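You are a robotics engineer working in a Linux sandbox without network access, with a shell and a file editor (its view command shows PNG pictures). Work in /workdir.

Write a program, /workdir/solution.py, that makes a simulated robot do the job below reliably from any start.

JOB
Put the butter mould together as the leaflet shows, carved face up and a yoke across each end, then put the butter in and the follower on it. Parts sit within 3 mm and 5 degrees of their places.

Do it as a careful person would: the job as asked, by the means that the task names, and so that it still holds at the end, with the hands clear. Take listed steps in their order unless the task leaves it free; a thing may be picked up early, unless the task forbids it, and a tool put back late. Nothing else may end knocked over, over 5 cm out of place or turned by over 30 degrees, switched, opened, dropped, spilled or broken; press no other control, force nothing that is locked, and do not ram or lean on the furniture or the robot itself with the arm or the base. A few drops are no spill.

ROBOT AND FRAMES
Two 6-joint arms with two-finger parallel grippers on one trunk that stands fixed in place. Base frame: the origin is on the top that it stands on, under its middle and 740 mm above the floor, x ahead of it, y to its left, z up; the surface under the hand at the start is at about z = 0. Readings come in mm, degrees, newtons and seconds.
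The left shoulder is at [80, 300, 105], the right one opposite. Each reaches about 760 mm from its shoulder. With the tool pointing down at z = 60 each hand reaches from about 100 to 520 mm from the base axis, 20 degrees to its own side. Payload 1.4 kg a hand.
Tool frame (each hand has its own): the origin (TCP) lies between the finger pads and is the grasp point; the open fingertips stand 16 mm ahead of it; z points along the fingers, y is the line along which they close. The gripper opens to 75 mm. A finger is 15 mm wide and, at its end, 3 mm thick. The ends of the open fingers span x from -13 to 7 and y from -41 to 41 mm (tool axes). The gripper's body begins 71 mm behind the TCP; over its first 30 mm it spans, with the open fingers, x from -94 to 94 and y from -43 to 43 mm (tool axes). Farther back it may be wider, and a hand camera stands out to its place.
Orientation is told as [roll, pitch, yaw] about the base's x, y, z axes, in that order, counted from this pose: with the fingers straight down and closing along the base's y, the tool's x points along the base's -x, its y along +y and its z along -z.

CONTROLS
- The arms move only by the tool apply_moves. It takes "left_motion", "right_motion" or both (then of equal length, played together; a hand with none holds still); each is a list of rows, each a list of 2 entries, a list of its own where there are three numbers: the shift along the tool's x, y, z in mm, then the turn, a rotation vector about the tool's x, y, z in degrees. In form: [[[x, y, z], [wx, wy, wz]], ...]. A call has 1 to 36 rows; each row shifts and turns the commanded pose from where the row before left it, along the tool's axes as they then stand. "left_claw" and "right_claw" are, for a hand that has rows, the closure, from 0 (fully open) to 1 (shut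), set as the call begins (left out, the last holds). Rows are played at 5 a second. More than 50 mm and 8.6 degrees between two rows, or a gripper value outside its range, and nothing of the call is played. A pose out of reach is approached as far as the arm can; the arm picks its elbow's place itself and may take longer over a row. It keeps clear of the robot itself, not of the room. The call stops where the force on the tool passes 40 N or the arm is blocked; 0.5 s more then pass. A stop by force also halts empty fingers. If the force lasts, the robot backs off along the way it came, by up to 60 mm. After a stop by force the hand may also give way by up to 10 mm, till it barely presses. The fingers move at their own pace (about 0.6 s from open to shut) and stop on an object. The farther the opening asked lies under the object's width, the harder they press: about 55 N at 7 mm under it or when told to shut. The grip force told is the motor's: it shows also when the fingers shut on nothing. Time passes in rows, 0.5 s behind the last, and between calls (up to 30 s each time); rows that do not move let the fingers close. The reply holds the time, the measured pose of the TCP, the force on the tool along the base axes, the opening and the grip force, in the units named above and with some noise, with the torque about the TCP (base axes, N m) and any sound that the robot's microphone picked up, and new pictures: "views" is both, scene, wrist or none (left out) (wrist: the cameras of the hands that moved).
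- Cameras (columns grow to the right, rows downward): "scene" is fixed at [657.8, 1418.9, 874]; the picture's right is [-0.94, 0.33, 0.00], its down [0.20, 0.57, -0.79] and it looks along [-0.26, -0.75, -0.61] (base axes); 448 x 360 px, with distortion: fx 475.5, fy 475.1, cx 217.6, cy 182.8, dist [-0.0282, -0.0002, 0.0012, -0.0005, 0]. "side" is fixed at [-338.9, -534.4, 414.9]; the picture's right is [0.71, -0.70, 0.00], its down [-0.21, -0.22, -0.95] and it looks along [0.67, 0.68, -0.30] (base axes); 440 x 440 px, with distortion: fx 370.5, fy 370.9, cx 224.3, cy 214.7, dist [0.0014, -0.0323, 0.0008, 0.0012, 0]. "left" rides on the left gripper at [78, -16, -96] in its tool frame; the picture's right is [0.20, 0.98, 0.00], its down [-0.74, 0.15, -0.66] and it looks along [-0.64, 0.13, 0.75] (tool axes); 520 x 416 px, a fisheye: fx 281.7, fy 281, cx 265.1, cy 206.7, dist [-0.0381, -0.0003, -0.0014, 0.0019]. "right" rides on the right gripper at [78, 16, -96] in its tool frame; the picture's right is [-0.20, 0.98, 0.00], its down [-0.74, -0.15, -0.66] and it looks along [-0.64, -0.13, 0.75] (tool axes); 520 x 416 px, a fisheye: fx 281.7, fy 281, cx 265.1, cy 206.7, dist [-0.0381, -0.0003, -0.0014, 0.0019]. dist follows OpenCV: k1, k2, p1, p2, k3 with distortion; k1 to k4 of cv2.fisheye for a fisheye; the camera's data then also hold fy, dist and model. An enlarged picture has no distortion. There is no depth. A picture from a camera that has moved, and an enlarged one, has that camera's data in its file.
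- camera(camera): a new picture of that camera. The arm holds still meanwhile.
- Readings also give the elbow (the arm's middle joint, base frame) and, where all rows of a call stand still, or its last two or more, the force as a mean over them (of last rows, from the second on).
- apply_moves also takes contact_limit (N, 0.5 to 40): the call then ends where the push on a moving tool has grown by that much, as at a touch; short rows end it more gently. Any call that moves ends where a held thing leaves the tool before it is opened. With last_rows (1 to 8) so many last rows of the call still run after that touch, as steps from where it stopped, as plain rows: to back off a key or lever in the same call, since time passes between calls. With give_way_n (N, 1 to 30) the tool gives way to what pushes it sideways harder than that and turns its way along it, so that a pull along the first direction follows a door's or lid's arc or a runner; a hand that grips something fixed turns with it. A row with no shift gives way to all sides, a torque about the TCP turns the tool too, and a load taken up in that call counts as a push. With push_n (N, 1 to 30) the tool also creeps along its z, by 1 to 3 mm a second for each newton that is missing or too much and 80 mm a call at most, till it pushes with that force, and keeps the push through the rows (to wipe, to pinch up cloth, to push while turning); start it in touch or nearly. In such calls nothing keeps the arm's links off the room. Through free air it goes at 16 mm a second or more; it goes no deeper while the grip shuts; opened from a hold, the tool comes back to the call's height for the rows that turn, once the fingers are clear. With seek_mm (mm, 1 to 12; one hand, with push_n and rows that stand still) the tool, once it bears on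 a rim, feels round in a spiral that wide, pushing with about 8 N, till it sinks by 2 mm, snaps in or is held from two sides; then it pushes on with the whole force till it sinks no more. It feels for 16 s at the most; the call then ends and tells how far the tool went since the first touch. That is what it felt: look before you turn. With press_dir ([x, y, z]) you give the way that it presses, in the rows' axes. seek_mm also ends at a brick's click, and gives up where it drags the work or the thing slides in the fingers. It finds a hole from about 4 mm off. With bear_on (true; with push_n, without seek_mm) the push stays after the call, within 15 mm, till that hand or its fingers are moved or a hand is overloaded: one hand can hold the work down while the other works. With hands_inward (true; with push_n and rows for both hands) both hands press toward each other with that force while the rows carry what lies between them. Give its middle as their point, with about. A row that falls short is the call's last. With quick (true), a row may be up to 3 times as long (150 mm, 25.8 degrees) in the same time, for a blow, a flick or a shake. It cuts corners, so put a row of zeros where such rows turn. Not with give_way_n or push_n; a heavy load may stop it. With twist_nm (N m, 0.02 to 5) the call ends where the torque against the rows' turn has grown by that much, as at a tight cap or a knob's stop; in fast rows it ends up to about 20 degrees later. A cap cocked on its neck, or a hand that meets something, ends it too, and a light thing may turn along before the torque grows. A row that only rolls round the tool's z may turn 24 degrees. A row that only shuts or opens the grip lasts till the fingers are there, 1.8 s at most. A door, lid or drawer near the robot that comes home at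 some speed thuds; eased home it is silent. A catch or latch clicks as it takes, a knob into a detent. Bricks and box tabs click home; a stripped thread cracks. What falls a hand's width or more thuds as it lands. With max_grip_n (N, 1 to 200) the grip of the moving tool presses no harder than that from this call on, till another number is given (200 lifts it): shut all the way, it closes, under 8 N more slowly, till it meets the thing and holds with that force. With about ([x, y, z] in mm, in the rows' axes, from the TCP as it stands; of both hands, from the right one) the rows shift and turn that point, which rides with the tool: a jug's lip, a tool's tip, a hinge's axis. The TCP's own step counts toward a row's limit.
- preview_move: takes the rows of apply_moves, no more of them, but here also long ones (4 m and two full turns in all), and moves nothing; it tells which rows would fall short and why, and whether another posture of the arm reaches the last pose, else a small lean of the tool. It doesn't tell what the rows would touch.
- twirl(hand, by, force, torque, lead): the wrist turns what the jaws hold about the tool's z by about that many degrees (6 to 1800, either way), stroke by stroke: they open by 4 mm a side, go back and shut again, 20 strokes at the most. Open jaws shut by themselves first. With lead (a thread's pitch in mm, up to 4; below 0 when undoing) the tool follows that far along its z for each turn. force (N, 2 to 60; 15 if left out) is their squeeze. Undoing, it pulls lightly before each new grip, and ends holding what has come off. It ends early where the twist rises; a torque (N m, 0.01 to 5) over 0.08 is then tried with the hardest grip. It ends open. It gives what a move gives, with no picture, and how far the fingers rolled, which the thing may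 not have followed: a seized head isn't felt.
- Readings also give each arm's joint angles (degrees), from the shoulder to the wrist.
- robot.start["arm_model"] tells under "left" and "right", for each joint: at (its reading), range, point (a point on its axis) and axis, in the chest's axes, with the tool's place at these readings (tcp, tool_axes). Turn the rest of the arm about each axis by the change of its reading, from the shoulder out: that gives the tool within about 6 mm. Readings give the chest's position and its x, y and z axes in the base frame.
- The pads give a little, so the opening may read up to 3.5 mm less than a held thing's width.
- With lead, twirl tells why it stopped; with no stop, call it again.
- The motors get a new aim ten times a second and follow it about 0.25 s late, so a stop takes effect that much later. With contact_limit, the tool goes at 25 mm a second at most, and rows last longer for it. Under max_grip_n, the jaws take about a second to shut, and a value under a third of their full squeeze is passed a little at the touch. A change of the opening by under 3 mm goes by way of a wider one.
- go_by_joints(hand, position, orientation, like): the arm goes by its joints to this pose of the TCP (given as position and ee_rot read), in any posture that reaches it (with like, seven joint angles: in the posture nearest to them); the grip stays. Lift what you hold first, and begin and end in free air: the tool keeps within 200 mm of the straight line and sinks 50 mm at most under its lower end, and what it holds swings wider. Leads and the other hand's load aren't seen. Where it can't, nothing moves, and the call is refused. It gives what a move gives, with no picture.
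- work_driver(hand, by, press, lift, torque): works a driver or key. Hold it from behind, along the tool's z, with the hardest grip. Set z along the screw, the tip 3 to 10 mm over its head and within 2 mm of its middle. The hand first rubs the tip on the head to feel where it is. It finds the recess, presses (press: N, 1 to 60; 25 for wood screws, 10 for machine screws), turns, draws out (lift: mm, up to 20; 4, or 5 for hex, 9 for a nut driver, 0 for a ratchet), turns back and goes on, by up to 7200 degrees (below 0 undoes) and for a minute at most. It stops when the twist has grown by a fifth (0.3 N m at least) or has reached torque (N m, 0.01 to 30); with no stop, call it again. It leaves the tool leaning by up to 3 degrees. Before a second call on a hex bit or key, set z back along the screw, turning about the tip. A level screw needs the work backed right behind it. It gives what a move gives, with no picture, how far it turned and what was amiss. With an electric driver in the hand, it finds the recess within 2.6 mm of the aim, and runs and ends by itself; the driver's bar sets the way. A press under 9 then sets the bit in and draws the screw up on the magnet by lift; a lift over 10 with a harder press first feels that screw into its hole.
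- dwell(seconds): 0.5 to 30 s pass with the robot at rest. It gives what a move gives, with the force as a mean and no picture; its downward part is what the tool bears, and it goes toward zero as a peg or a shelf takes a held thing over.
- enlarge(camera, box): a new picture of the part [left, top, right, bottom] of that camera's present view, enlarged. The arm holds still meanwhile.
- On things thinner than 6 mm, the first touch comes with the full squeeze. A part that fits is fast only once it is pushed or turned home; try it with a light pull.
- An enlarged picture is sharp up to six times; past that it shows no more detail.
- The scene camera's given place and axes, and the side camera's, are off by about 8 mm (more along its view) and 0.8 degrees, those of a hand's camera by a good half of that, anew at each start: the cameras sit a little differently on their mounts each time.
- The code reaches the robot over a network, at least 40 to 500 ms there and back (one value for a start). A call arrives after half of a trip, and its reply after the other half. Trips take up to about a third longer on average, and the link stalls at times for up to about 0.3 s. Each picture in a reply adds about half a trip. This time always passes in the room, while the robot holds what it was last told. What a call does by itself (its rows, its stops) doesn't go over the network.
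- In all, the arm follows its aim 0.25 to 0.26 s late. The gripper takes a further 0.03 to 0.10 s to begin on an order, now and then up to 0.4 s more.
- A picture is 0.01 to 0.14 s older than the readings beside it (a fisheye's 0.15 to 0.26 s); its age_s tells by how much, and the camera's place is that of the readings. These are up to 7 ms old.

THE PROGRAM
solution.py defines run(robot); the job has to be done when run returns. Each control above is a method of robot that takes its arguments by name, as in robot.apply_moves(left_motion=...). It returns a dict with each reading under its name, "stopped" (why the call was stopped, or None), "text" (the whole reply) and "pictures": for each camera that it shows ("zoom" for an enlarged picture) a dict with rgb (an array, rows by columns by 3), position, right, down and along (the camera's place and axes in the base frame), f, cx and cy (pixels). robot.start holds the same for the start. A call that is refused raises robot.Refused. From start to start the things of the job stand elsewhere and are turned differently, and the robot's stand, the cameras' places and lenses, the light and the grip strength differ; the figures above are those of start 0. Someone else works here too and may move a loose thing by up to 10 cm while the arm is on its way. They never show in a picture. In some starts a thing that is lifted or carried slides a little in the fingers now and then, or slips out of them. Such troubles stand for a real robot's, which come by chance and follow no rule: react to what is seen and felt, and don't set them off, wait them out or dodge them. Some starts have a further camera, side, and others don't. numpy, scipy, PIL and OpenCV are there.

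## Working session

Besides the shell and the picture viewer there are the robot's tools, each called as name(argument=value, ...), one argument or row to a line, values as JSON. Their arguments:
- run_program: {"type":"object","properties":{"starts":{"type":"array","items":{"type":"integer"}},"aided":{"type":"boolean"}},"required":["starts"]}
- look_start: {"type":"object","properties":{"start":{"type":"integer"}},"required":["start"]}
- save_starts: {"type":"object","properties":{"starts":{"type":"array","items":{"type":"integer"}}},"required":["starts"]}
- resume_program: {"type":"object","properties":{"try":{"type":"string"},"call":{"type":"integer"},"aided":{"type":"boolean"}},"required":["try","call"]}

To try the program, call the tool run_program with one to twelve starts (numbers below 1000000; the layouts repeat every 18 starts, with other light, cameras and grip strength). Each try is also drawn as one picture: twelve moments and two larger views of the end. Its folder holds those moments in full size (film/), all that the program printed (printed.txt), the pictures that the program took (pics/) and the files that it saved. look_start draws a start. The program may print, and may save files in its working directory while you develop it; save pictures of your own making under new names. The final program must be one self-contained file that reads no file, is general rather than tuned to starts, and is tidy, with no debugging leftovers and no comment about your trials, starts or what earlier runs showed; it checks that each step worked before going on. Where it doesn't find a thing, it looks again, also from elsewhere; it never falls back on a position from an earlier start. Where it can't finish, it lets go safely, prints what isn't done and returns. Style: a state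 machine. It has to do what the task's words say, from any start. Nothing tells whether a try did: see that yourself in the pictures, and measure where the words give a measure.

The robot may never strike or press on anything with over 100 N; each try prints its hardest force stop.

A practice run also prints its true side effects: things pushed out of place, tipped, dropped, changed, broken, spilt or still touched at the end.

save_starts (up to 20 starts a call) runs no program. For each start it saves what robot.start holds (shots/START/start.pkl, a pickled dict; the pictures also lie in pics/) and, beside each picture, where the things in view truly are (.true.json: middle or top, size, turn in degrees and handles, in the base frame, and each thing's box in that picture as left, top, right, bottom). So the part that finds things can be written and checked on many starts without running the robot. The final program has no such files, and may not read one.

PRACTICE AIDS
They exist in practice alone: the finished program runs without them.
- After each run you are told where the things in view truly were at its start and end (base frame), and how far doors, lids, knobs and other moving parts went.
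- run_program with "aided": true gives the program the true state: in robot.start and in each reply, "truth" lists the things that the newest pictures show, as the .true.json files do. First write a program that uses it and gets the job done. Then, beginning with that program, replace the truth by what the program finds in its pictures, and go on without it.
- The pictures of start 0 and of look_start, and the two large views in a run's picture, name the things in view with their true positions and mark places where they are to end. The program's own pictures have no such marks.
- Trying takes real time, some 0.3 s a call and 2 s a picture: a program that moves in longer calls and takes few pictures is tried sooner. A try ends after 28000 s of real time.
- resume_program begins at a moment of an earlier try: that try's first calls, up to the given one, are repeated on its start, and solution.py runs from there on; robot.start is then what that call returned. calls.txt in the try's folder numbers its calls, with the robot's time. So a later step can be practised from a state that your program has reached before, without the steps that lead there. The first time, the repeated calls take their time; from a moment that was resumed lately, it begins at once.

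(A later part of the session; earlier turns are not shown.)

```bash
cd /workdir; cat src/d_vision.py src/d_vision2.py
```

```text
# ---------------------------------------------------------------- pictures

RANDOM = np.random.default_rng(0)


class Lens:
    """A hand's fisheye. Points are in the camera's axes: right, down, along."""

    def __init__(self, data):
        self.focal, self.centre = np.float32([data["f"], data["fy"]]), np.float32([data["cx"], data["cy"]])
        self.bend = np.float32([*data["dist"][::-1], 1])
        self.size = data["rgb"].shape[1::-1]

    def project(self, points):
        off_axis = np.hypot(points[..., 0], points[..., 1]) + 1e-9
        angle = np.arctan2(off_axis, points[..., 2])
        scale = angle * np.polyval(self.bend, np.minimum(angle, 1.3) ** 2) / off_axis
        return points[..., :2] * scale[..., None] * self.focal + self.centre

    def rays(self, pixels):
        offset = (pixels - self.centre) / self.focal
        angle = bent = np.linalg.norm(offset, axis=1)
        for _ in range(4):
            angle = bent / np.polyval(self.bend, angle ** 2)
        return np.column_stack([unit(offset) * np.sin(angle)[:, None], np.cos(angle)])

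    def depth(self, solids, grain):
        """For each pixel, the distance to the solids; zero beyond the picture's round rim."""
        width, height = self.size[0] // grain, self.size[1] // grain
        pixels = (np.mgrid[:width, :height].T.reshape(-1, 2) + 0.5) * grain - 0.5
        depth = np.where(np.linalg.norm(pixels - self.centre, axis=1) < 278, first_hits(solids, self.rays(pixels))[0], 0)
        return cv2.resize(depth.reshape(height, width), self.size, interpolation=cv2.INTER_NEAREST)

    def clear_view(self, solids):
        """For each pixel, how many pixels it lies from the rim of the picture and from these solids."""
        return cv2.distanceTransform(np.pad(np.uint8(self.depth(solids, 4) == np.inf), 1), cv2.DIST_L2, 3)[1:-1, 1:-1]


def lookup(layer, pixels):
    """The layer's values at a two-dimensional array of pixels; zero outside."""
    return cv2.remap(layer, np.asarray(pixels, np.float32), None, cv2.INTER_LINEAR)


@dataclass
class Fit:
    pose: np.ndarray
    information: np.ndarray     # of a twist of that pose, from the edges alone
    pull: np.ndarray            # what the edges still ask for at that pose
    quality: float              # the share of the visible creases that the picture shows


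class Picture:
    """Fits solid models to the edges in one picture of a hand's camera."""

    def __init__(self, rgb, lens, clear):
        self.lens, self.clear = lens, clear
        self.image = cv2.GaussianBlur(rgb.astype(np.float32), (0, 0), 0.7)
        self.slopes = [cv2.Sobel(self.image, cv2.CV_32F, *order, ksize=3, scale=1 / 8) for order in ((1, 0), (0, 1))]
        soft = cv2.GaussianBlur(self.image, (0, 0), 0.8)
        self.darkness = 0.25 * np.log(110 / (soft.mean(2) + 10))
        warmth = (soft[..., 0] - soft[..., 2]) / (soft.sum(2) + 20)
        hue = np.log(soft + 6) @ np.float32([1, -2, 1])
        table = (warmth < -0.035) & (clear > 3)
        tint = [np.median(layer[table]) if table.sum() > 2000 else usual for layer, usual in ((warmth, -0.085), (hue, -0.07))]
        self.warmth, self.hue = warmth - tint[0] - 0.085, hue - tint[1]
        self.pale = np.float32((np.abs(self.warmth) < 0.04) & (self.darkness < 0))

    def at(self, layer, points):
        return lookup(layer, self.lens.project(points)[None])[0] if len(points) else np.zeros(0)

    def shows(self, points):
        return self.at(self.clear, points) > 3

    def colour(self, shape, T, others):
        """Where the shape would be: the share of the picture that is warm, and its hue."""
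        points = apply(T, shape.points[::3] - 4 * shape.normals[::3])
        points = points[self.shows(points)]
        points = points[first_hits([(shape, T), *others], unit(points))[1] == 0]
        return (np.mean(self.at(self.warmth, points) > 0), np.median(self.at(self.hue, points))) if len(points) > 5 else (0, 0)

    def creases_in_view(self, shape, T, others, most):
        """Pixels on visible creases, their normals, how a twist moves them, and on which side the background lies."""
        points = apply(T, shape.points)
        chosen = RANDOM.permutation(np.flatnonzero(self.shows(points)))[:2 * most]
        solids = [(shape, T), *others]
        chosen = chosen[first_hits(solids, unit(points[chosen]))[0] > np.linalg.norm(points[chosen], axis=1) - 0.6][:most]
        points = points[chosen]
        pixels = self.lens.project(points)
        along = unit(self.lens.project(points + 0.1 * shape.tangents[chosen] @ T[:3, :3].T) - pixels)
        normals = along[:, ::-1] * (-1, 1)
        shifts = np.einsum("kij,ij->ik", self.lens.project(points + 0.01 * T[:3, :3].T[:, None]) - pixels, normals) * 100
        behind, ahead = (first_hits(solids, self.lens.rays(pixels + step * normals))[1] < 0 for step in (-1.5, 1.5))
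        return pixels, normals, np.hstack([shifts, np.cross(shape.points[chosen], shifts)]), 1 * behind - 1 * ahead

    def _edges_across(self, pixels, normals, outline, offsets, cue):
        """Along each normal: the edge strength, and how well an edge there would suit. The cue is high on the thing."""
        across, along = normals[:, None], normals[:, None, ::-1] * (-1, 1)
        line = pixels[:, None] + across * offsets[:, None]
        slope = np.stack([sum(lookup(s, line + step * along) for step in (-1.5, 0, 1.5)) / 3 for s in self.slopes], -1)
        strength, aslant = (np.linalg.norm((slope * way[:, :, None]).sum(3), axis=2) for way in (across, along))
        contrast = np.maximum(strength - aslant, 0) / (lookup(self.image, line).mean(2) + 30)
        rise = (lookup(cue, line + 2.5 * across) - lookup(cue, line - 2.5 * across)) * outline[:, None]
        suits = np.where(outline[:, None], np.clip(rise / 0.12, 0, 1), 0.6 * np.clip(lookup(cue, line) / 0.05, 0, 1))
        return strength, suits * contrast ** 2 / (contrast ** 2 + 0.04 ** 2)

    def _search(self, shape, T, covariance, others, cue):
        """The best pose within the covariance, by rounds of ever narrower random draws."""
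        pixels, normals, J, outline = self.creases_in_view(shape, T, others, 250)
        if len(pixels) < 20:
            return T
        reach = int(min(70, 3 * np.sqrt(((J @ covariance) * J).sum(1).max()) + 3))
        suits = self._edges_across(pixels, normals, outline, np.arange(-reach, reach + 1.0), cue)[1]
        mean, scatter, stiffness = np.zeros(6), covariance, np.linalg.inv(covariance)
        for _ in range(9):
            blur = 0.35 * np.sqrt(((J @ scatter) * J).sum(1).mean())
            if blur < 0.15:
                break
            layer = cv2.GaussianBlur(maximum_filter1d(suits, 2 * int(blur / 2) + 1, axis=1), (0, 1), max(0.7 * blur, 0.4))
            draws = RANDOM.multivariate_normal(mean, scatter, 1200, check_valid="ignore")
            columns = np.clip(np.rint(draws @ J.T) + reach, 0, 2 * reach).astype(int)
            score = 100 * layer[np.arange(len(J)), columns].mean(1) - 0.25 * ((draws @ stiffness) * draws).sum(1)
            best = draws[np.argsort(-score)[:50]]
            mean, scatter = best.mean(0), 1.2 * np.cov(best.T) + 0.1 * scatter
        return T @ from_twist(mean)

    def fit(self, shape, expected, covariance, others=(), dark=False):
        """The pose of a wooden, yellow or dark thing near the expected one; None if too little of it is in view."""
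        cue = self.darkness if dark else self.warmth
        T = self._search(shape, expected, covariance, others, cue)
        T = self._search(shape, T, covariance / 9, others, cue)
        stiffness, offsets = np.linalg.inv(covariance), np.arange(-6, 6.1, 0.5)
        for width in (2.5, 1.5, 1.0):
            pixels, normals, J, outline = self.creases_in_view(shape, T, others, 500)
            if len(pixels) < 20:
                return None
            strength, suits = self._edges_across(pixels, normals, outline, offsets, cue)
            before, at, after = strength[:, :-2], strength[:, 1:-1], strength[:, 2:]
            peaks = ((at > before) & (at >= after)) * suits[:, 1:-1]
            places = offsets[1:-1] + 0.5 * np.clip(0.5 * (before - after) / (before - 2 * at + after - 1e-6), -0.5, 0.5)
            step, drift, rows = np.zeros(6), to_twist(inverse(expected) @ T), np.arange(len(J))
            for _ in range(5):
                weights = peaks * np.exp(-0.5 * ((places - (J @ step)[:, None]) / width) ** 2)
                best = weights.argmax(1)
                weight, found = weights[rows, best], places[rows, best]
                information, pull = (J.T * weight) @ J / 2, J.T @ (weight * found) / 2
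                step = np.linalg.solve(information + stiffness, pull - stiffness @ drift)
            T = T @ from_twist(step)
        share = 2 / (2 + len(J) / 30)       # the points of one edge err together
        return Fit(T, share * information, share * (pull - information @ step), (weight > 0.2).mean())


class Overhead:
    """A picture cast onto the table plane: 1 on warm things, 0 on the blue table, a half where it tells nothing."""

    CELL, HALF = 2, 260

    def __init__(self, picture, camera, explained):
        self.camera, self.eye = camera, camera[:3, 3]
        self.places = (np.mgrid[:2 * self.HALF, :2 * self.HALF].T - self.HALF) * self.CELL + self.eye[:2]
        pixels = picture.lens.project(apply(inverse(camera), np.pad(self.places, ((0, 0), (0, 0), (0, 1)))))
        warmth = lookup(picture.warmth, pixels)
        self.seen = lookup(picture.clear, pixels) > 2
        self.table = self.seen & (warmth < -0.045)
        top = np.zeros(self.seen.shape, np.uint8)
        blue = cv2.findNonZero(cv2.erode(self.table.astype(np.uint8), np.ones((9, 9))))
        if blue is not None:
            cv2.fillConvexPoly(top, cv2.convexHull(blue), 1)
        self.top = top > 0
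        telling = self.seen & (cv2.dilate(top, np.ones((25, 25))) > 0) & (lookup(picture.lens.clear_view(explained), pixels) > 0)
        self.layer = cv2.GaussianBlur(np.where(telling, np.clip((warmth + 0.035) / 0.1, 0, 1), 0.5), (0, 0), 0.7)

    def _under(self, spots, points):
        """The layer behind each point of a thing set down at each (x, y, yaw)."""
        x, y, yaw = spots.astype(np.float32).T[:, :, None]
        stretch = np.float32(self.eye[2] / (self.eye[2] - points[:, 2]) / self.CELL)
        u, v = np.float32(points[:, :2].T)
        column = (x - np.float32(self.eye[0]) + np.cos(yaw) * u - np.sin(yaw) * v) * stretch
        row = (y - np.float32(self.eye[1]) + np.sin(yaw) * u + np.cos(yaw) * v) * stretch
        return self.layer[tuple(np.clip(i + self.HALF + 0.5, 0, 2 * self.HALF - 1).astype(np.int32) for i in (row, column))]

    def spot(self, shape):
        """Poses, standing on the table, in which the shape's outline suits the picture; the best first."""
        creases = shape.creases[RANDOM.permutation(len(shape.creases))[:160]]
        inner, outer = (creases[:, 0] + step * creases[:, 2] for step in (-4, 5))
        near = cv2.dilate((self.layer > 0.8).astype(np.uint8), np.ones((21, 21)))[::2, ::2] > 0
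        near &= self.top[::2, ::2]
        places = (self.places[::2, ::2][near] - self.eye[:2]) * (1 - shape.middle[2] / self.eye[2]) + self.eye[:2]
        spots = np.column_stack([np.repeat(places, 48, axis=0), RANDOM.uniform(0, 2 * np.pi, 48 * len(places))])
        for count, least in ((3, 0.6), (14, 0.75)):
            spots = spots[self._under(spots, inner[:count]).mean(1) > least]
        spots = spots[RANDOM.permutation(len(spots))[:20000]]
        for jitter in (3, 1.5, 0):
            score = 1.5 * self._under(spots, inner).mean(1) - self._under(spots, outer).mean(1)
            spots = spots[np.argsort(-score)[:300]]
            spots = spots[np.sort(np.unique(np.round(spots / (12, 12, 0.3)), axis=0, return_index=True)[1])][:40]
            if jitter:
                spots = np.repeat(spots, 40, axis=0)
                spots += RANDOM.normal(0, jitter, spots.shape) * (1, 1, 1.5 / shape.radius)
        rated = []
        for x, y, yaw in spots[:25]:
            T, here = flat(x, y, 0, yaw / DEG), np.array([[x, y, yaw]])
            beside = outer[first_hits([(shape, pose(-self.eye) @ T)], unit(apply(T, outer) - self.eye))[1] < 0]
            covered, free = self._under(here, inner).mean(), 1 - self._under(here, beside).sum() / max(len(beside), 1)
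            if covered > 0.8 and free > 0.68:
                rated.append((covered + free, T))
        return [T for _, T in sorted(rated, key=lambda entry: -entry[0])]


class Tabletop:
    """Where the bare table has been seen, and how near the pale leaflet stands behind the work."""

    XS, YS, BACK = np.arange(100, 660, 10), np.arange(-800, 1000, 15), 490

    def __init__(self):
        self.cells = box(self.XS, self.YS, (0,))
        self.votes = np.full(len(self.cells), -1e-9)
        self.limit = np.full(len(self.YS), self.BACK)

    def learn(self, picture, camera, explained):
        points = apply(inverse(camera), self.cells)
        weight = picture.shows(points) * (300 / np.linalg.norm(points, axis=1)) ** 4
        warmth, hidden = picture.at(picture.warmth, points), first_hits(explained, unit(points))[1] >= 0
        self.votes += weight * (0.001 + ~hidden * ((warmth < -0.045) - picture.at(picture.pale, points)))
        blocked = (self.votes.reshape(len(self.XS), -1) < 0) & (self.XS[:, None] >= self.BACK)
        blocked = np.vstack([blocked[:-1] & blocked[1:], np.ones(len(self.YS), bool)])
        self.limit = -maximum_filter1d(5 - self.XS[blocked.argmax(0)], 5)

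    def bare(self, place, radius):
        return (self.votes[np.linalg.norm(self.cells - place, axis=1) < radius] > 0.05).all()

    def gap(self, points):
        """The room in front of the leaflet, which leans back."""
        return (np.interp(points[:, 1], self.YS, self.limit) + 0.3 * points[:, 2] - points[:, 0]).min() - 8


# ---------------------------------------------------------------- finding a part that lies anyhow

class Clues:
    """What one picture shows beyond the known solids: patches that are warm or hide their creases, and edges by direction."""

    WAYS = np.array([(np.cos(a), np.sin(a)) for a in np.arange(8) * np.pi / 8], np.float32)

    def __init__(self, picture, camera, solids):
        self.picture, self.lens, self.camera, self.view = picture, picture.lens, camera, inverse(camera)
        self.solids = [(shape, self.view @ T) for shape, T in solids]
        depth, clear = self.lens.depth(self.solids, 2), picture.clear > 2
        self.depth = np.float32(clear * cv2.dilate(np.minimum(depth, 2000), np.ones((5, 5))))
        creases = [picture.creases_in_view(*solid, self.solids, 4000) for solid in self.solids]
        self.edges, expected, missed = [], 0, 0
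        for c, s in self.WAYS:
            known = np.zeros(depth.shape, np.float32)
            for pixels, normals, *_ in creases:
                known.flat[self._index(pixels[np.abs(normals @ (c, s)) > 0.85])] = 1
            across, along = (np.linalg.norm(a * picture.slopes[0] + b * picture.slopes[1], axis=2) for a, b in ((c, s), (-s, c)))
            contrast = np.maximum(across - 1.5 * along, 0) / (picture.image.mean(2) + 30)
            edges = contrast ** 2 / (contrast ** 2 + 0.045 ** 2)
            self.edges.append(edges * (1 - 0.7 * cv2.dilate(known, np.ones((7, 7)))))
            expected, missed = expected + known, missed + known * (cv2.dilate(edges, np.ones((3, 3))) < 0.2)
        hidden = cv2.GaussianBlur(np.float32(2 * missed - 0.8 * expected), (0, 0), 4) / (cv2.GaussianBlur(expected, (0, 0), 4) + 0.04)
        warm = np.where(picture.pale, -1, np.clip(picture.warmth / 0.05 + 0.3, -1, 1)) * clear
        self.warm = np.float32(np.where(cv2.dilate(np.uint8(depth < np.inf), np.ones((7, 7))), np.minimum(warm, hidden.clip(-0.2)), warm))

    def _index(self, pixels):
        """Where the pixels lie in a flattened layer."""
        column, row = (np.clip(pixels[..., i] + 0.5, 0, self.lens.size[i] - 1).astype(np.int32) for i in (0, 1))
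        return row * self.lens.size[0] + column

    def _carry(self, poses, vectors, shift=1):
        T = np.float32(self.view @ poses)
        return np.float32(vectors) @ T[:, :3, :3].transpose(0, 2, 1) + shift * T[:, None, :3, 3]

    def warm_at(self, points):
        return self.warm.ravel()[self._index(self.lens.project(apply(self.view, points)))]

    def rate(self, poses, creases, inner, blur):
        """How well a part's creases and inner points suit the picture in each pose, allowing for so many pixels."""
        size = 2 * int(blur) + 1
        edges = np.stack([cv2.GaussianBlur(cv2.dilate(layer, np.ones((size, size))), (0, 0), 0.7 * blur) for layer in self.edges])
        points, tangents, outward = (self._carry(poses, creases[:, i], i == 0) for i in range(3))
        distance, pixels, sideways = np.linalg.norm(points, axis=2), self.lens.project(points), unit(np.cross(points, tangents))
        normals = sideways[..., :2] - points[..., :2] * (sideways[..., 2] / (distance + points[..., 2]))[..., None]
        lean, facing = np.einsum("ijk,ijk->ij", sideways, outward), np.einsum("ijk,ijk->ij", points, outward) < 0
        step, outline = normals * (np.sign(lean) * (2.5 + blur))[..., None], np.abs(lean) > 0.7
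        here, beside, within = (self._index(pixels + share * step) for share in (0, 1, -0.6))
        way = np.rint(np.arctan2(normals[..., 1], normals[..., 0]) * 8 / np.pi).astype(np.int32) % 8
        warm = self.warm.ravel()
        patch = np.where(outline, 0.5 * (warm[within] - np.maximum(warm[beside], 0)), 0.15 * warm[here])
        shown = (outline | facing) & (distance < self.depth.ravel()[here] + 3)
        area = warm[self._index(self.lens.project(self._carry(poses, inner)))].mean(1)
        return ((edges.reshape(8, -1)[way, here] - 0.3 + patch) * shown).mean(1) + 0.25 * area

    def judge(self, kind, T):
        """A close fit near the pose, the share of the creases in view, and by how much they and a dark knob speak for it."""
        fit = self.picture.fit(kind.shape, self.view @ T, spread(2.5, 2.5), self.solids)
        if fit is None:
            return None, 0, 0
        shown = len(self.picture.creases_in_view(kind.shape, fit.pose, self.solids, 4000)[0]) / len(kind.shape.points)
        support = shown * (2 * fit.quality - 1)
        if kind.knob:
            knob = apply(fit.pose, [kind.knob * Z])
            if self.picture.shows(knob)[0] and first_hits([(kind.shape, fit.pose)], unit(knob))[0][0] > np.linalg.norm(knob) - 18:
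                plate = self.picture.at(self.picture.darkness, apply(fit.pose, box((-35, 35), (-12, 12), (6,))))
                support += 0.3 if self.picture.at(self.picture.darkness, knob)[0] > np.median(plate) + 0.08 else -0.3
        return fit, shown, support


def poses_from(rotations, pivot, shifts):
    """Poses that turn about the pivot and then shift."""
    poses = np.tile(np.eye(4), (len(rotations), 1, 1))
    poses[:, :3, :3], poses[:, :3, 3] = rotations, pivot - rotations @ pivot + shifts
    return poses


def lowest(shape, poses):
    return (poses[:, 2, :3] @ shape.corners.T + poses[:, 2, 3:]).min(1)


class Relief:
    """How high the known solids stand over the table around a place."""

    CELL, HALF = 2, 200

    def __init__(self, solids, place):
        self.corner, eye = np.float32(place[:2] - self.CELL * self.HALF), np.append(place[:2], 20000)
        self.cells = box(*(start + self.CELL * np.arange(2 * self.HALF) for start in self.corner), (0,))
        rays = unit(self.cells - eye)
        depth = first_hits([(shape, pose(-eye) @ T) for shape, T in solids], rays)[0]
        heights = np.float32(np.maximum(eye[2] + depth * rays[:, 2], 0)).reshape(2 * self.HALF, -1)
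        self.heights = cv2.erode(heights, np.ones((3, 3))).ravel()

    def gaps(self, poses, points):
        """How high each point is above what lies under it, in each pose."""
        poses = np.float32(poses)
        x, y, z = (poses[:, :3, :3] @ np.float32(points.T) + poses[:, :3, 3:]).transpose(1, 0, 2)
        row, column = (np.clip((at - start) / self.CELL + 0.5, 0, 2 * self.HALF - 1).astype(np.int32) for at, start in zip((x, y), self.corner))
        return z - self.heights[row * 2 * self.HALF + column]

    def tumble(self, shape, poses):
        """Lowers the shape from each pose and lets it tip about what it touches, its middle staying over the same spot."""
        points, half = shape.hull_points, (shape.high - shape.low) / 2
        best, least = poses.copy(), np.full(len(poses), np.inf)
        for step in (14, 12, 10, 8, 6, 5, 4, 3, 2, 1.5, 1, 0.7, 0):
            gaps = self.gaps(poses, points)
            poses[:, 2, 3] -= gaps.min(1)
            height = poses[:, 2, :3] @ shape.middle + poses[:, 2, 3]
            best[height < least], least = poses[height < least], np.minimum(least, height)
            lever = np.cross(points[gaps.argmin(1)] - shape.middle, poses[:, 2, :3])
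            spin = lever / (half @ half - half ** 2)
            spin *= step / (np.sqrt((spin * lever).sum(1, keepdims=True)) + 0.1)
            poses = poses @ poses_from(rot(spin), shape.middle, 0)
        return best


def turned_over(shape, poses):
    """Each pose, and the same with the shape turned by half about each of its axes."""
    return (poses[:, None] @ poses_from(rot(np.pi * np.array([0 * X, X, Y, Z])), shape.points.mean(0), 0)).reshape(-1, 4, 4)


def distinct(shape, poses, apart, most):
    """The first of the poses in which the shape's box stands so many mm from where it does in the others."""
    corners = np.float32(poses[:, :3, :3] @ box(*zip(shape.low, shape.high)).T + poses[:, :3, 3:]).transpose(0, 2, 1)
    left, chosen = np.arange(len(poses)), []
    while len(left) and len(chosen) < most:
        chosen.append(left[0])
        left = left[np.linalg.norm(corners[left, :, None] - corners[left[0]], axis=3).min(2).mean(1) > apart]
    return poses[chosen]


def inner_points(shape):
    points = RANDOM.uniform(shape.low, shape.high, (600, 3))
    return points[shape.distance(points) < -2]


def guess_poses(kind, views, relief, last, reach, back):
    """Poses in which a part that fell from the last one suits all the views, the best first: many are drawn, the better varied."""
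    shape, count = kind.shape, 20000
    half, inner = (shape.high - shape.low) / 2, inner_points(shape)
    points = relief.cells + np.outer(relief.heights + half.min(), Z)
    warm, distance = np.array([view.warm_at(points) for view in views]), np.linalg.norm(points[:, :2] - last[:2, 3], axis=1)
    weights = (warm.min(0) > -0.5) * (points[:, 0] < back) * (1 + 6 * warm.mean(0).clip(0)) / (1 + (distance / reach) ** 4) + 1e-12
    spots = relief.cells[RANDOM.choice(len(weights), count, p=weights / weights.sum())]
    faces = rot(np.pi / 2 * np.array([0 * X, 2 * X, X, -X, Y, -Y]))
    odds = 1 / half[[2, 2, 1, 1, 0, 0]] ** 2 + np.eye(6)[0] / half.min() ** 2 / 2
    headings = yaw_of(last) * DEG + RANDOM.normal(0, 1, count) * RANDOM.choice((0.3, 3), count) + np.pi * RANDOM.integers(2, size=count)
    turns = rot(np.outer(headings, Z)) @ faces[RANDOM.choice(6, count, p=odds / odds.sum())]
    poses = relief.tumble(shape, poses_from(turns, shape.middle, spots - shape.middle))
    for blur, count, kept in ((6, 40, 75), (5, 50, 50), (4, 60, 30), (3, 80, 20), (2, 100, 12), (1.5, 120, 8), (1, 160, 6)):
        creases, middles = shape.creases[RANDOM.permutation(len(shape.creases))[:count]], poses[:, :3, :3] @ shape.middle + poses[:, :3, 3]
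        score = sum(view.rate(poses, creases, inner[:count // 2], blur) for view in views)
        score -= 0.02 * np.abs(relief.gaps(poses, shape.hull_points).min(1)).clip(1 + blur / 2, 12)
        score -= 0.06 * np.linalg.norm(middles[:, :2] - last[:2, 3], axis=1) / reach + 0.05 * (middles[:, 0] - back).clip(0)
        ranked = poses[np.argsort(-score)[:3300]]
        varied = distinct(shape, ranked, 20, kept)
        best = np.vstack([varied, distinct(shape, ranked, 4 + blur, kept)])
        poses = np.repeat(turned_over(shape, best), 400 // kept, axis=0)
        jitter = RANDOM.normal(0, 0.6 * blur, (len(poses), 6)) * RANDOM.random((len(poses), 1)) ** 0.5
        poses = np.vstack([best, poses @ poses_from(rot(jitter[:, 3:] / np.sqrt(half @ half - half ** 2)), shape.middle, jitter[:, :3])])
    return varied


def locate(kind, views, last, reach, back, hints, least):
    """A pose for a fallen part of this kind that the views bear out with the least quality, and its fit in each; or None."""
    shape, relief = kind.shape, Relief([(shape, views[0].camera @ T) for shape, T in views[0].solids], last[:3, 3])

    def plausible(T):
        points = apply(T, shape.hull_points)
        room = min(points[:, 2].min(), gap_to(views[0].solids, apply(views[0].view, points)))
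        hues = [hue for warm, hue in (view.picture.colour(shape, view.view @ T, view.solids) for view in views) if warm > 0.7]
        return -10 < room < 16 and len(hues) > 1 and kind.hues[0] - 0.05 < np.median(hues) < kind.hues[1] + 0.05

    def verdict(T):
        fits, shown, support = zip(*(view.judge(kind, T) for view in views))
        quality = sum(share * fit.quality for share, fit in zip(shown, fits) if fit) / (sum(shown) + 0.05)
        rating = sum(view.rate(T[None], shape.creases, inner_points(shape), 3)[0] for view in views)
        return sum(support) + 0.5 * rating, quality * (sum(share > 0.15 for share in shown) > 1), T, fits

    verdicts = [verdict(T) for T in [*guess_poses(kind, views, relief, last, reach, back), *hints] if plausible(T)]
    for _, _, T, _ in sorted(verdicts, key=lambda entry: -entry[1])[:2]:
        verdicts += map(verdict, filter(plausible, turned_over(shape, T[None])[1:] if not kind.reversible else []))
    _, _, T, fits = max((entry for entry in verdicts if entry[1] > least), key=lambda entry: entry[0], default=[None] * 4)
    if fits and kind.reversible and T[2, 2] < 0:
        _, _, T, fits = verdict(turned_over(shape, T[None])[1])
    return fits and (T, fits)
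```

```bash
cd /workdir; cat src/e_belief.py src/f_arm.py src/g_scene.py
```

```text
# ---------------------------------------------------------------- what is believed

class Frame:
    """A pose within a parent frame, or within the base frame. Its error is a twist in the parent's axes."""

    parent = local = span = None

    def lineage(self):
        return (self.parent.lineage() if self.parent else []) + [self]

    def pose(self):
        return self.parent.pose() @ self.local if self.parent else self.local

    def basis(self):
        """What its error does to it, as a twist in its own axes."""
        return adjoint(inverse(self.local))

    def nudge(self, error):
        self.local = self.local @ from_twist(self.basis() @ error)


class Linkage(Frame):
    """The tool as the joints carry it. Its error is how far each joint stands from its reading."""

    def __init__(self, kinematics):
        self.kinematics, self.readings, self.offsets = kinematics, np.zeros(6), np.zeros(6)

    def basis(self):
        return self.kinematics.jacobian(self.readings + self.offsets)

    def nudge(self, error):
        self.offsets = self.offsets + error
        self.local = self.kinematics.tool(self.readings + self.offsets)


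class Belief:
    """An iterated Kalman filter over a tree of frames: it calibrates the arms while it locates the things."""

    def __init__(self):
        self.frames, self.covariance = [], np.zeros((0, 0))
        self.ground = Frame()
        self.place(self.ground, None, np.eye(4), np.zeros((6, 6)))

    def place(self, frame, parent, local, covariance):
        """Sets a frame anew and forgets what was known of it."""
        if frame.span is None:
            frame.span = slice(len(self.covariance), len(self.covariance) + 6)
            self.frames.append(frame)
            self.covariance = np.pad(self.covariance, (0, 6))
        frame.parent, frame.local = parent, local
        self.loosen(frame, covariance, keep=0)

    def loosen(self, frame, covariance, keep=1):
        """Adds doubt, given in the frame's own axes or, for a linkage, by its joints."""
        carry = np.eye(6) if isinstance(frame, Linkage) else adjoint(frame.local)
        self.covariance[frame.span] *= keep
        self.covariance[:, frame.span] *= keep
        self.covariance[frame.span, frame.span] += carry @ covariance @ carry.T

    def _relation(self, frame, viewer):
        J = np.zeros((6, len(self.covariance)))
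        for sign, end in ((1, frame), (-1, viewer)):
            for link in end.lineage():
                J[:, link.span] += sign * adjoint(link.pose()) @ link.basis()
        return inverse(viewer.pose()) @ frame.pose(), adjoint(inverse(frame.pose())) @ J

    def expect(self, frame, viewer):
        """The frame's pose in the viewer's axes, and its covariance."""
        T, J = self._relation(frame, viewer)
        return T, J @ self.covariance @ J.T

    def surprise(self, frame, viewer, fit, noise):
        """By how many deviations the fit lies off what was expected."""
        T, covariance = self.expect(frame, viewer)
        error = to_twist(inverse(fit.pose) @ T)
        return np.sqrt(error @ np.linalg.solve(np.eye(6) + fit.information @ (covariance + noise), fit.information @ error))

    def fuse(self, frame, viewer, fit, noise):
        damping = np.linalg.inv(np.eye(6) + fit.information @ noise)
        information, pull = damping @ fit.information, damping @ fit.pull
        total = np.zeros(len(self.covariance))
        for _ in range(3):
            T, J = self._relation(frame, viewer)
            shared = self.covariance @ J.T
            gain = shared @ np.linalg.inv(np.eye(6) + information @ J @ shared)
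            step = gain @ (pull - information @ (to_twist(inverse(fit.pose) @ T) - J @ total)) - total
            for each in self.frames:
                each.nudge(step[each.span])
            total += step
        self.covariance -= gain @ information @ shared.T
        self.covariance = (self.covariance + self.covariance.T) / 2


# ---------------------------------------------------------------- an arm

JOINT_DOUBT = np.array([0.5, 0.6, 0.9, 2.3, 2.3, 2.5])     # degrees between a joint and its reading
WOBBLE = spread(1.0, 0.22)      # what steady offsets leave unexplained of the tool's pose
FRICTION = np.array([0.17, 0.28, 0.3, 0.45, 0.5, 0.55])    # degrees by which a moving joint trails its command
WIDEST = 75


class Setback(Exception):
    """A step did not go as planned."""


def surface_points(shape, spacing):
    """Points over a shape's surface, about so far apart."""
    lattice = box(*(np.linspace(a, b, int((b - a) / spacing) + 2) for a, b in zip(shape.low, shape.high)))
    depth = shape.distance(lattice)
    return np.vstack([lattice[(depth > -spacing / 2) & (depth < 0.01)], shape.points[::int(spacing / 3)], shape.corners])


FINGER_POINTS = surface_points(FINGERS[1], 7)
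BODY_POINTS = np.vstack([surface_points(PALM, 18), surface_points(CAMERA_CASE, 18)])


def finger_points(opening):
    finger = FINGER_POINTS + (0, opening / 2, 0)
    return np.vstack([finger, finger * (1, -1, 1)])


def hand_points(opening):
    return np.vstack([finger_points(opening), BODY_POINTS])


def hub(joints):
    """The posture with the same swivel and roll in which the hand is high up and drawn in."""
    return joints * (1, 0, 0, 0, 0, 1) + (0, -8, 78, 72, 90, 0)


class Arm:
    """Moves one arm through joint readings, and keeps its frames in the belief up to date."""

    def __init__(self, robot, belief, hand):
        self.robot, self.belief, self.hand = robot, belief, hand
        self.kinematics = Kinematics(robot.start, hand)
        self.rest = hub(np.array([55 * np.sign(self.kinematics.foot[1]) * self.kinematics.signs[0], 0, 0, 0, 0, 0]))
        self.foot, self.linkage, self.tool, self.camera = Frame(), Linkage(self.kinematics), Frame(), Frame()
        self.command = self.reading = tool_reading(robot.start, hand)
        self.held, self.calibrated = None, False
        self.trail = [self.command]     # the poses of the last call
        self.landmarks = 0      # how often its camera has measured a large thing
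        self.shot = robot.start["pictures"][hand]
        self.lens = Lens(self.shot)
        axes = Rotation.from_matrix(np.column_stack([self.shot[way] for way in ("right", "down", "along")]))
        belief.place(self.foot, None, np.eye(4), spread(20, 0.5))
        belief.place(self.linkage, self.foot, self.reading, np.diag(JOINT_DOUBT ** 2))
        belief.place(self.tool, self.linkage, np.eye(4), WOBBLE)
        belief.place(self.camera, self.tool, inverse(self.reading) @ pose(self.shot["position"], axes.as_matrix()), spread(5, 0.45))
        self.note(robot.start)
        belief.fuse(self.linkage, belief.ground, Fit(self.reading, spread(1, 0), np.zeros(6), 1), spread([2, 2, 3], 0))

    @property
    def joints(self):
        return self.linkage.readings

    def note(self, reply):
        reading = tool_reading(reply, self.hand)
        moved = to_twist(inverse(self.reading) @ reading)
        keep = np.exp(-np.linalg.norm(moved * (1, 1, 1, 200, 200, 200)) / 250)
        self.belief.loosen(self.tool, (1 - keep ** 2) * WOBBLE, keep)
        self.tool.local = from_twist(keep * to_twist(self.tool.local))
        self.reading, self.opening = reading, reply[self.hand + "_grip_width"]
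        self.linkage.readings = self.kinematics.solve(reading)[0]
        self.linkage.nudge(0)
        self.shot = (reply.get("pictures") or {}).get(self.hand)

    def solve(self, T):
        """The joint readings at which the tool truly stands at T, and the room left to the limits."""
        return self.kinematics.solve(inverse(self.foot.local) @ T @ inverse(self.tool.local), self.linkage.offsets)

    def tool_at(self, joints):
        return self.foot.local @ self.kinematics.tool(joints + self.linkage.offsets) @ self.tool.local

    def steps(self, waypoints, pace):
        """Poses to command along straight lines between the joint waypoints, at most pace mm apart."""
        poses = []
        for a, b in zip(waypoints, waypoints[1:]):
            probes = [self.kinematics.tool(q) for q in np.linspace(a, b, 7)]
            moves = np.array([to_twist(inverse(A) @ B) for A, B in zip(probes, probes[1:])]) * 6
            shift, swing = np.linalg.norm(moves[:, :3], axis=1).max(), np.linalg.norm(moves[:, 3:], axis=1).max()
            count = int(np.ceil(max(shift / pace, swing / DEG / min(pace / 4, 7.5), 1e-9)))
            poses += [self.kinematics.tool(q) for q in np.linspace(a, b, count + 1)[1:]]
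        return poses

    @staticmethod
    def rows(poses):
        twists = [to_twist(inverse(A) @ B) for A, B in zip(poses, poses[1:])]
        return [[twist[:3].tolist(), (twist[3:] / DEG).tolist()] for twist in twists]

    def may_stand_at(self, T):
        """Asks the robot whether the hand would keep clear of its body all round this pose."""
        now, goal = self.kinematics.solve(self.command)[0], self.solve(T)[0]
        path = np.vstack([np.linspace(a, b, 7)[1:] for a, b in ((now, hub(now)), (hub(now), hub(goal)), (hub(goal), goal))])
        poses = [self.command, *map(self.kinematics.tool, path)]
        poses += [pose(3 * way) @ poses[-1] for way in (X, Y, -X, -Y)]
        reply = self.robot.preview_move(**{self.hand + "_motion": self.rows(poses)})
        return not re.search(rf"\b(?:{'|'.join(map(str, range(len(path), len(poses))))})\b", reply["text"].split("(")[0])

    def play(self, poses, opening=None, look=False, **options):
        """Commands the poses, one a row. Raises a Setback where the arm is stopped or falls short."""
        if opening is not None:
            options[self.hand + "_claw"] = float(np.clip(1 - opening / WIDEST, 0, 1))
        poses = list(poses) or [self.command]
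        poses += poses[-1:] * (2 if look else 0)
        for first in range(0, len(poses), 36):
            part = poses[first:first + 36]
            self.trail = [self.command] + part
            options[self.hand + "_motion"] = self.rows(self.trail)
            reply = self.robot.apply_moves(views="wrist" if look and first + 36 >= len(poses) else "none", **options)
            self.command = part[-1]
            self.note(reply)
            trouble = reply["stopped"] or next((key for key in reply if "out of reach" in key), None)
            if trouble:
                self.command = self.reading
                raise Setback(f"the {self.hand} arm was stopped: {trouble}")

    def travel(self, waypoints, pace=40, **options):
        """Goes through free air. A command that has come to lie far from the reading is set back onto it."""
        self.play(self.steps([self.kinematics.solve(self.command)[0], *waypoints], pace), **options)
        lead = to_twist(inverse(self.reading) @ self.command)
        if np.linalg.norm(lead[:3]) > 7 or np.linalg.norm(lead[3:]) > 3 * DEG:
            self.command = self.reading

    def glide(self, targets, pace=8, start=None, **options):
        """Leads the tool along straight lines through the poses, each joint commanded ahead by its friction."""
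        here = self.tool.pose() if start is None else start
        joints, poses = self.solve(here)[0], []
        lead = np.clip(self.kinematics.solve(self.command)[0] - joints, -FRICTION, FRICTION)
        for target in targets:
            twist = to_twist(inverse(here) @ target)
            count = 1 + int(max(np.linalg.norm(twist[:3]), 2 * np.linalg.norm(twist[3:]) / DEG) / pace)
            for share in np.linspace(0, 1, count + 1)[1:]:
                following, room = self.solve(here @ from_twist(share * twist))
                if room < -3:
                    raise Setback(f"the {self.hand} arm cannot reach that far")
                lead, joints = np.clip(lead + 3 * (following - joints), -FRICTION, FRICTION), following
                poses.append(self.kinematics.tool(np.clip(joints + lead, *(self.kinematics.limits + (0.3, -0.3)).T)))
            here = target
        self.play(poses, **options)

    def settle(self, T, **options):
        """Comes to rest at the pose by a dying tremor, which leaves no joint stuck short of its command."""
        patterns = np.array(list(itertools.product((1, -1), repeat=6))) * FRICTION
        calmest = patterns[np.linalg.norm(patterns @ self.kinematics.jacobian(self.joints).T * (1, 1, 2, 90, 90, 90), axis=1).argmin()]
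        tremor = np.outer(np.linspace(3.4, 0.7, 12) * (-1) ** np.arange(12), calmest)
        joints = np.clip(self.solve(T)[0] + np.pad(tremor, ((0, 2), (0, 0))), *(self.kinematics.limits + (0.3, -0.3)).T)
        self.play([*self.steps([self.kinematics.solve(self.command)[0], joints[0]], 15), *map(self.kinematics.tool, joints[1:])], **options)
        self.command = self.command @ from_twist(0.7 * to_twist(inverse(self.command) @ self.reading))

    def grip(self, opening, squeeze=200):
        self.play([self.command] * 3, opening, max_grip_n=squeeze)

    def clasps(self, width):
        return abs(self.opening - width + 1.5) < 3.5

    def moment_ago(self):
        """Where the hand was half a second before its last call ended."""
        places = np.array(self.trail)[:, :3, 3]
        return places[max(np.linalg.norm(places - self.reading[:3, 3], axis=1).argmin() - 3, 0)]

    def limbs(self, joints):
        """Points along the middle of its links."""
        links = self.kinematics.chain(joints)[1]
        return np.linspace(links[1:4], links[2:5], 6).reshape(-1, 3)

    def load(self):
        """Points on the hand and on what it holds, in the tool's axes."""
        held = [apply(self.held.local, np.vstack([self.held.shape.corners, self.held.shape.points[::12]]))] if self.held else []
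        return np.vstack([hand_points(self.opening), *held])

    def picture(self):
        """The picture from where the arm stands. The fingers in it tell where the camera sits."""
        if self.shot is None:
            self.note(self.robot.camera(camera=self.hand))
        if not self.calibrated and self.opening > 60:
            expected, covariance = self.belief.expect(self.tool, self.camera)
            roots = Shape.of(box((-94, 9), (-70, 70), (-101, -42)))
            picture = Picture(self.shot["rgb"], self.lens, self.lens.clear_view([(roots, expected)]))
            fit = picture.fit(Shape.joined(finger_solids(self.opening)), expected, covariance, dark=True)
            if fit and fit.quality > 0.6:
                self.belief.fuse(self.tool, self.camera, fit, spread(0.4, 0.5))
                self.calibrated = True
        return Picture(self.shot["rgb"], self.lens, self.clear_view(self.opening))

    def clear_view(self, opening):
        return self.lens.clear_view(hand_solids(opening, inverse(self.camera.local))[:3])


# ---------------------------------------------------------------- the scene

FIT_NOISE = spread(0.25, 0.12)
FLAT_ON_TOP = spread([0.6, 0.6, 0.3], [0.3, 0.3, 0.5])      # a part in its holder or on its seat
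NUDGED = spread([1.5, 1.5, 0], [0, 0, 0.8])                 # a thing on the table after it was touched
SHIFTED = spread([9, 9, 0], [0, 0, 6])                      # one that has been pushed
ASTRAY = spread(4, 4)                                       # a part that has missed its seat
SLID = spread([4, 0.5, 4], [1, 6, 1])                       # a part that has slid between the pads
GRIPPED = spread([0.5, 2, 0.5], [2, 0.5, 2])                # one on which they have just closed


class Thing(Frame):
    def __init__(self, kind):
        self.kind, self.shape = kind, kind.shape
        self.lost = True        # its place is not known, or it is no longer there
        self.fallen = False     # it may lie anyhow
        self.seat = None        # the number of the seat that it has been put on


class Scene:
    """Finds the things in the hands' pictures and keeps track of them."""

    def __init__(self, robot):
        self.belief, self.table = Belief(), Tabletop()
        self.arms = [Arm(robot, self.belief, hand) for hand in HANDS]
        self.base = Thing(BASE)
        self.things = [self.base]
        for kind in (SIDE_HOLDER, END_HOLDER):
            holder = Thing(kind)
            self.things.append(holder)
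            for place in kind.rack[1]:
                self.things.append(Thing(kind.rack[0]))
                self.things[-1].lost = False
                self.belief.place(self.things[-1], holder, place, FLAT_ON_TOP)
        self.things += [Thing(kind) for kind in (PRINT, FOLLOWER, BUTTER, YOKE, YOKE)]
        self.snapshots, self.eye = [], Frame()      # pictures since a part fell, and a frame for their cameras

    def other(self, arm):
        return self.arms[arm is self.arms[0]]

    def strays(self):
        """Fallen parts that have yet to be found. They may hide other things."""
        return [thing for thing in self.things if thing.lost and thing.fallen]

    def known(self, thing):
        return not any(getattr(link, "lost", False) for link in thing.lineage())

    def riders(self, thing):
        return [other for other in self.things if other.parent is thing and not other.lost]

    def bulk(self, thing):
        """Its shape with all that stands in it."""
        return Shape.joined([(thing.shape, np.eye(4))] + [(rider.shape, rider.local) for rider in self.riders(thing)])

    def solids(self, viewer=np.eye(4), without=()):
        return [(thing.shape, inverse(viewer) @ thing.pose()) for thing in self.things if self.known(thing) and thing not in without]

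    def track(self, picture, arm, thing):
        """Refines the pose of a thing with its riders. False if it is not there; None if it is out of view."""
        shape, group = self.bulk(thing), [thing, *self.riders(thing)]
        other = self.other(arm)
        others = self.solids(arm.camera.pose(), group) + hand_solids(other.opening, inverse(arm.camera.pose()) @ other.tool.pose())
        expected, covariance = self.belief.expect(thing, arm.camera)
        points = apply(expected, shape.points[::5])
        hidden = first_hits(others, unit(points))[0] < np.linalg.norm(points, axis=1) - 15
        in_view = np.mean(picture.shows(points) & ~hidden)
        doubt, distance = np.sqrt(np.trace(covariance[:3, :3])), np.linalg.norm(expected[:3, 3])
        if in_view < np.interp(doubt, (4, 12), (0.15, 0.6)) or distance > 300 + 2.5 * shape.radius:
            return None
        leeway = SLID if thing is arm.held else ASTRAY if thing.parent or thing.fallen else SHIFTED
        covariance = 1.5 * covariance + spread(0.7, 0.3)
        fit = picture.fit(shape, expected, covariance, others)
        if fit is None:
            return None
        if fit.quality < 0.8:
            second = picture.fit(shape, expected, covariance + leeway + spread(2, 0), others)
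            if second and second.quality > max(fit.quality + 0.08, 0.6):
                fit = second
        if fit.quality < (0.7 if self.strays() else 0.5) or picture.colour(shape, fit.pose, others)[0] < 0.6:
            return False if in_view > 0.5 and not self.strays() else None
        noise = FIT_NOISE * (3 if len(group) > 1 else 1)
        for frame, doubt in ((thing, leeway), (arm.linkage, np.diag(JOINT_DOUBT ** 2) / 4)):
            if self.belief.surprise(thing, arm.camera, fit, noise) > 3.5:
                self.belief.loosen(frame, doubt)
        self.belief.fuse(thing, arm.camera, fit, noise)
        arm.landmarks += thing.kind in (BASE, SIDE_HOLDER) and in_view > 0.3
        return True

    def detect(self, picture, arm, thing, overhead):
        """Looks for a lost thing anywhere on the table in this picture."""
        shape, camera = self.bulk(thing), arm.camera.pose()
        lying = spread([8, 8, 5], [7, 7, 6]) if thing.kind is BUTTER else spread([8, 8, 0.3], [0.2, 0.2, 6])
        viewing = self.belief.expect(self.belief.ground, arm.camera)[1]
        others, fits = self.solids(camera), []
        for T in overhead.spot(shape)[:3]:
            warm, hue = picture.colour(shape, inverse(camera) @ T, others)
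            if warm > 0.8 and thing.kind.hues[0] < hue < thing.kind.hues[1]:
                carry = adjoint(inverse(T))
                fit = picture.fit(shape, inverse(camera) @ T, lying + carry @ viewing @ carry.T, others)
                if fit and fit.quality > 0.62:
                    fits.append((fit, T))
        if fits:
            fit, T = max(fits, key=lambda entry: entry[0].quality)
            seen = camera @ fit.pose
            self.belief.place(thing, None, flat(*seen[:2, 3], 0, yaw_of(seen)), lying + spread([40, 40, 0], [0, 0, 10]))
            self.belief.fuse(thing, arm.camera, fit, 3 * FIT_NOISE)
            thing.lost = False
        return bool(fits)

    def free_seats(self, kind):
        """The numbers of the seats that are left for parts of this kind, each with a pose on the base."""
        taken = [thing.seat for thing in self.things if thing.kind is kind]
        return [(seat, goal) for seat, goals in enumerate(kind.seats) if seat not in taken for goal in goals]

    def find_fallen(self, part):
        """Looks for a fallen part in the last pictures together: the more there have been, the wider and more leniently."""
        views, more = [Clues(*snapshot, self.solids()) for snapshot in self.snapshots[-5:]], len(self.snapshots) - 3
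        back = self.table.limit[np.abs(Tabletop.YS - part.local[1, 3]) < 120].min(initial=650) + 15
        hints = [self.base.pose() @ goal for _, goal in self.free_seats(part.kind)]
        found = locate(part.kind, views, part.local, 60 + 15 * more, back, hints, max(0.78 - 0.03 * more, 0.66))
        if found:
            self.belief.place(part, None, found[0], spread(6, 6))
            for view, fit in zip(views, found[1]):
                if fit and fit.quality > 0.6:
                    self.belief.place(self.eye, None, view.camera, spread(1.5, 0.3))
                    self.belief.fuse(part, self.eye, fit, FIT_NOISE)
            self.bed(part)
            part.lost = False
        return bool(found)

    def bed(self, part):
        """A fallen part that is about as low as the table rests on it, and lies flat unless it clearly leans."""
        T, shape, doubt = part.pose(), part.shape, spread(2, 1.5)
        if lowest(shape, T[None])[0] < 5:
            levelled = T @ poses_from(Rotation.align_vectors([T[2, :3]], [nearest_axis(T[2, :3])])[0].as_matrix()[None], shape.middle, 0)[0]
            if np.abs(apply(T, shape.corners) - apply(levelled, shape.corners)).max() < 3.2:
                T, doubt = levelled, spread([2, 2, 0.3], [0.3, 0.3, 1.5])
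            T = raised(T, -lowest(shape, T[None])[0])
        carry = adjoint(pose(rotation=T[:3, :3].T))
        self.belief.place(part, None, T, carry @ doubt @ carry.T)

    def lose(self, thing, fallen_at=None):
        """Notes that a thing is not where it was, and where it may have fallen."""
        if fallen_at is not None:
            self.belief.place(thing, None, pose(fallen_at, thing.pose()[:3, :3]), ASTRAY)
            thing.fallen, thing.seat = True, None
        thing.lost = True
        if thing.fallen:
            self.snapshots = []

    def attach(self, thing, parent, doubt):
        """From now on the thing moves with this parent."""
        self.belief.place(thing, parent, inverse(parent.pose()) @ thing.pose() if parent else thing.pose(), doubt)

    def study(self, arm, *focus):
        """Tracks what stands on the table, what is held and what is in focus, and looks for what is lost. Gives what it saw."""
        picture = arm.picture()
        standing = [thing for thing in self.things if thing.parent is None and not thing.lost]
        struck = [rider for thing in standing for rider in self.riders(thing)] if self.strays() else []
        seen = []
        for thing in dict.fromkeys(filter(None, [*standing, *struck, arm.held, *focus])):
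            found = self.known(thing) and self.track(picture, arm, thing)
            if found:
                seen.append(thing)
            elif found is False and thing in standing:
                self.lose(thing)
        self.snapshots += [(picture, arm.camera.pose())] * bool(self.strays())
        overhead = None
        for thing in self.things:
            if thing.lost and not thing.fallen:
                overhead = overhead or Overhead(picture, arm.camera.pose(), self.solids(arm.camera.pose()))
                if self.detect(picture, arm, thing, overhead):
                    overhead = None
                    seen.append(thing)
        self.table.learn(picture, arm.camera.pose(), self.solids(arm.camera.pose()))
        return seen
```

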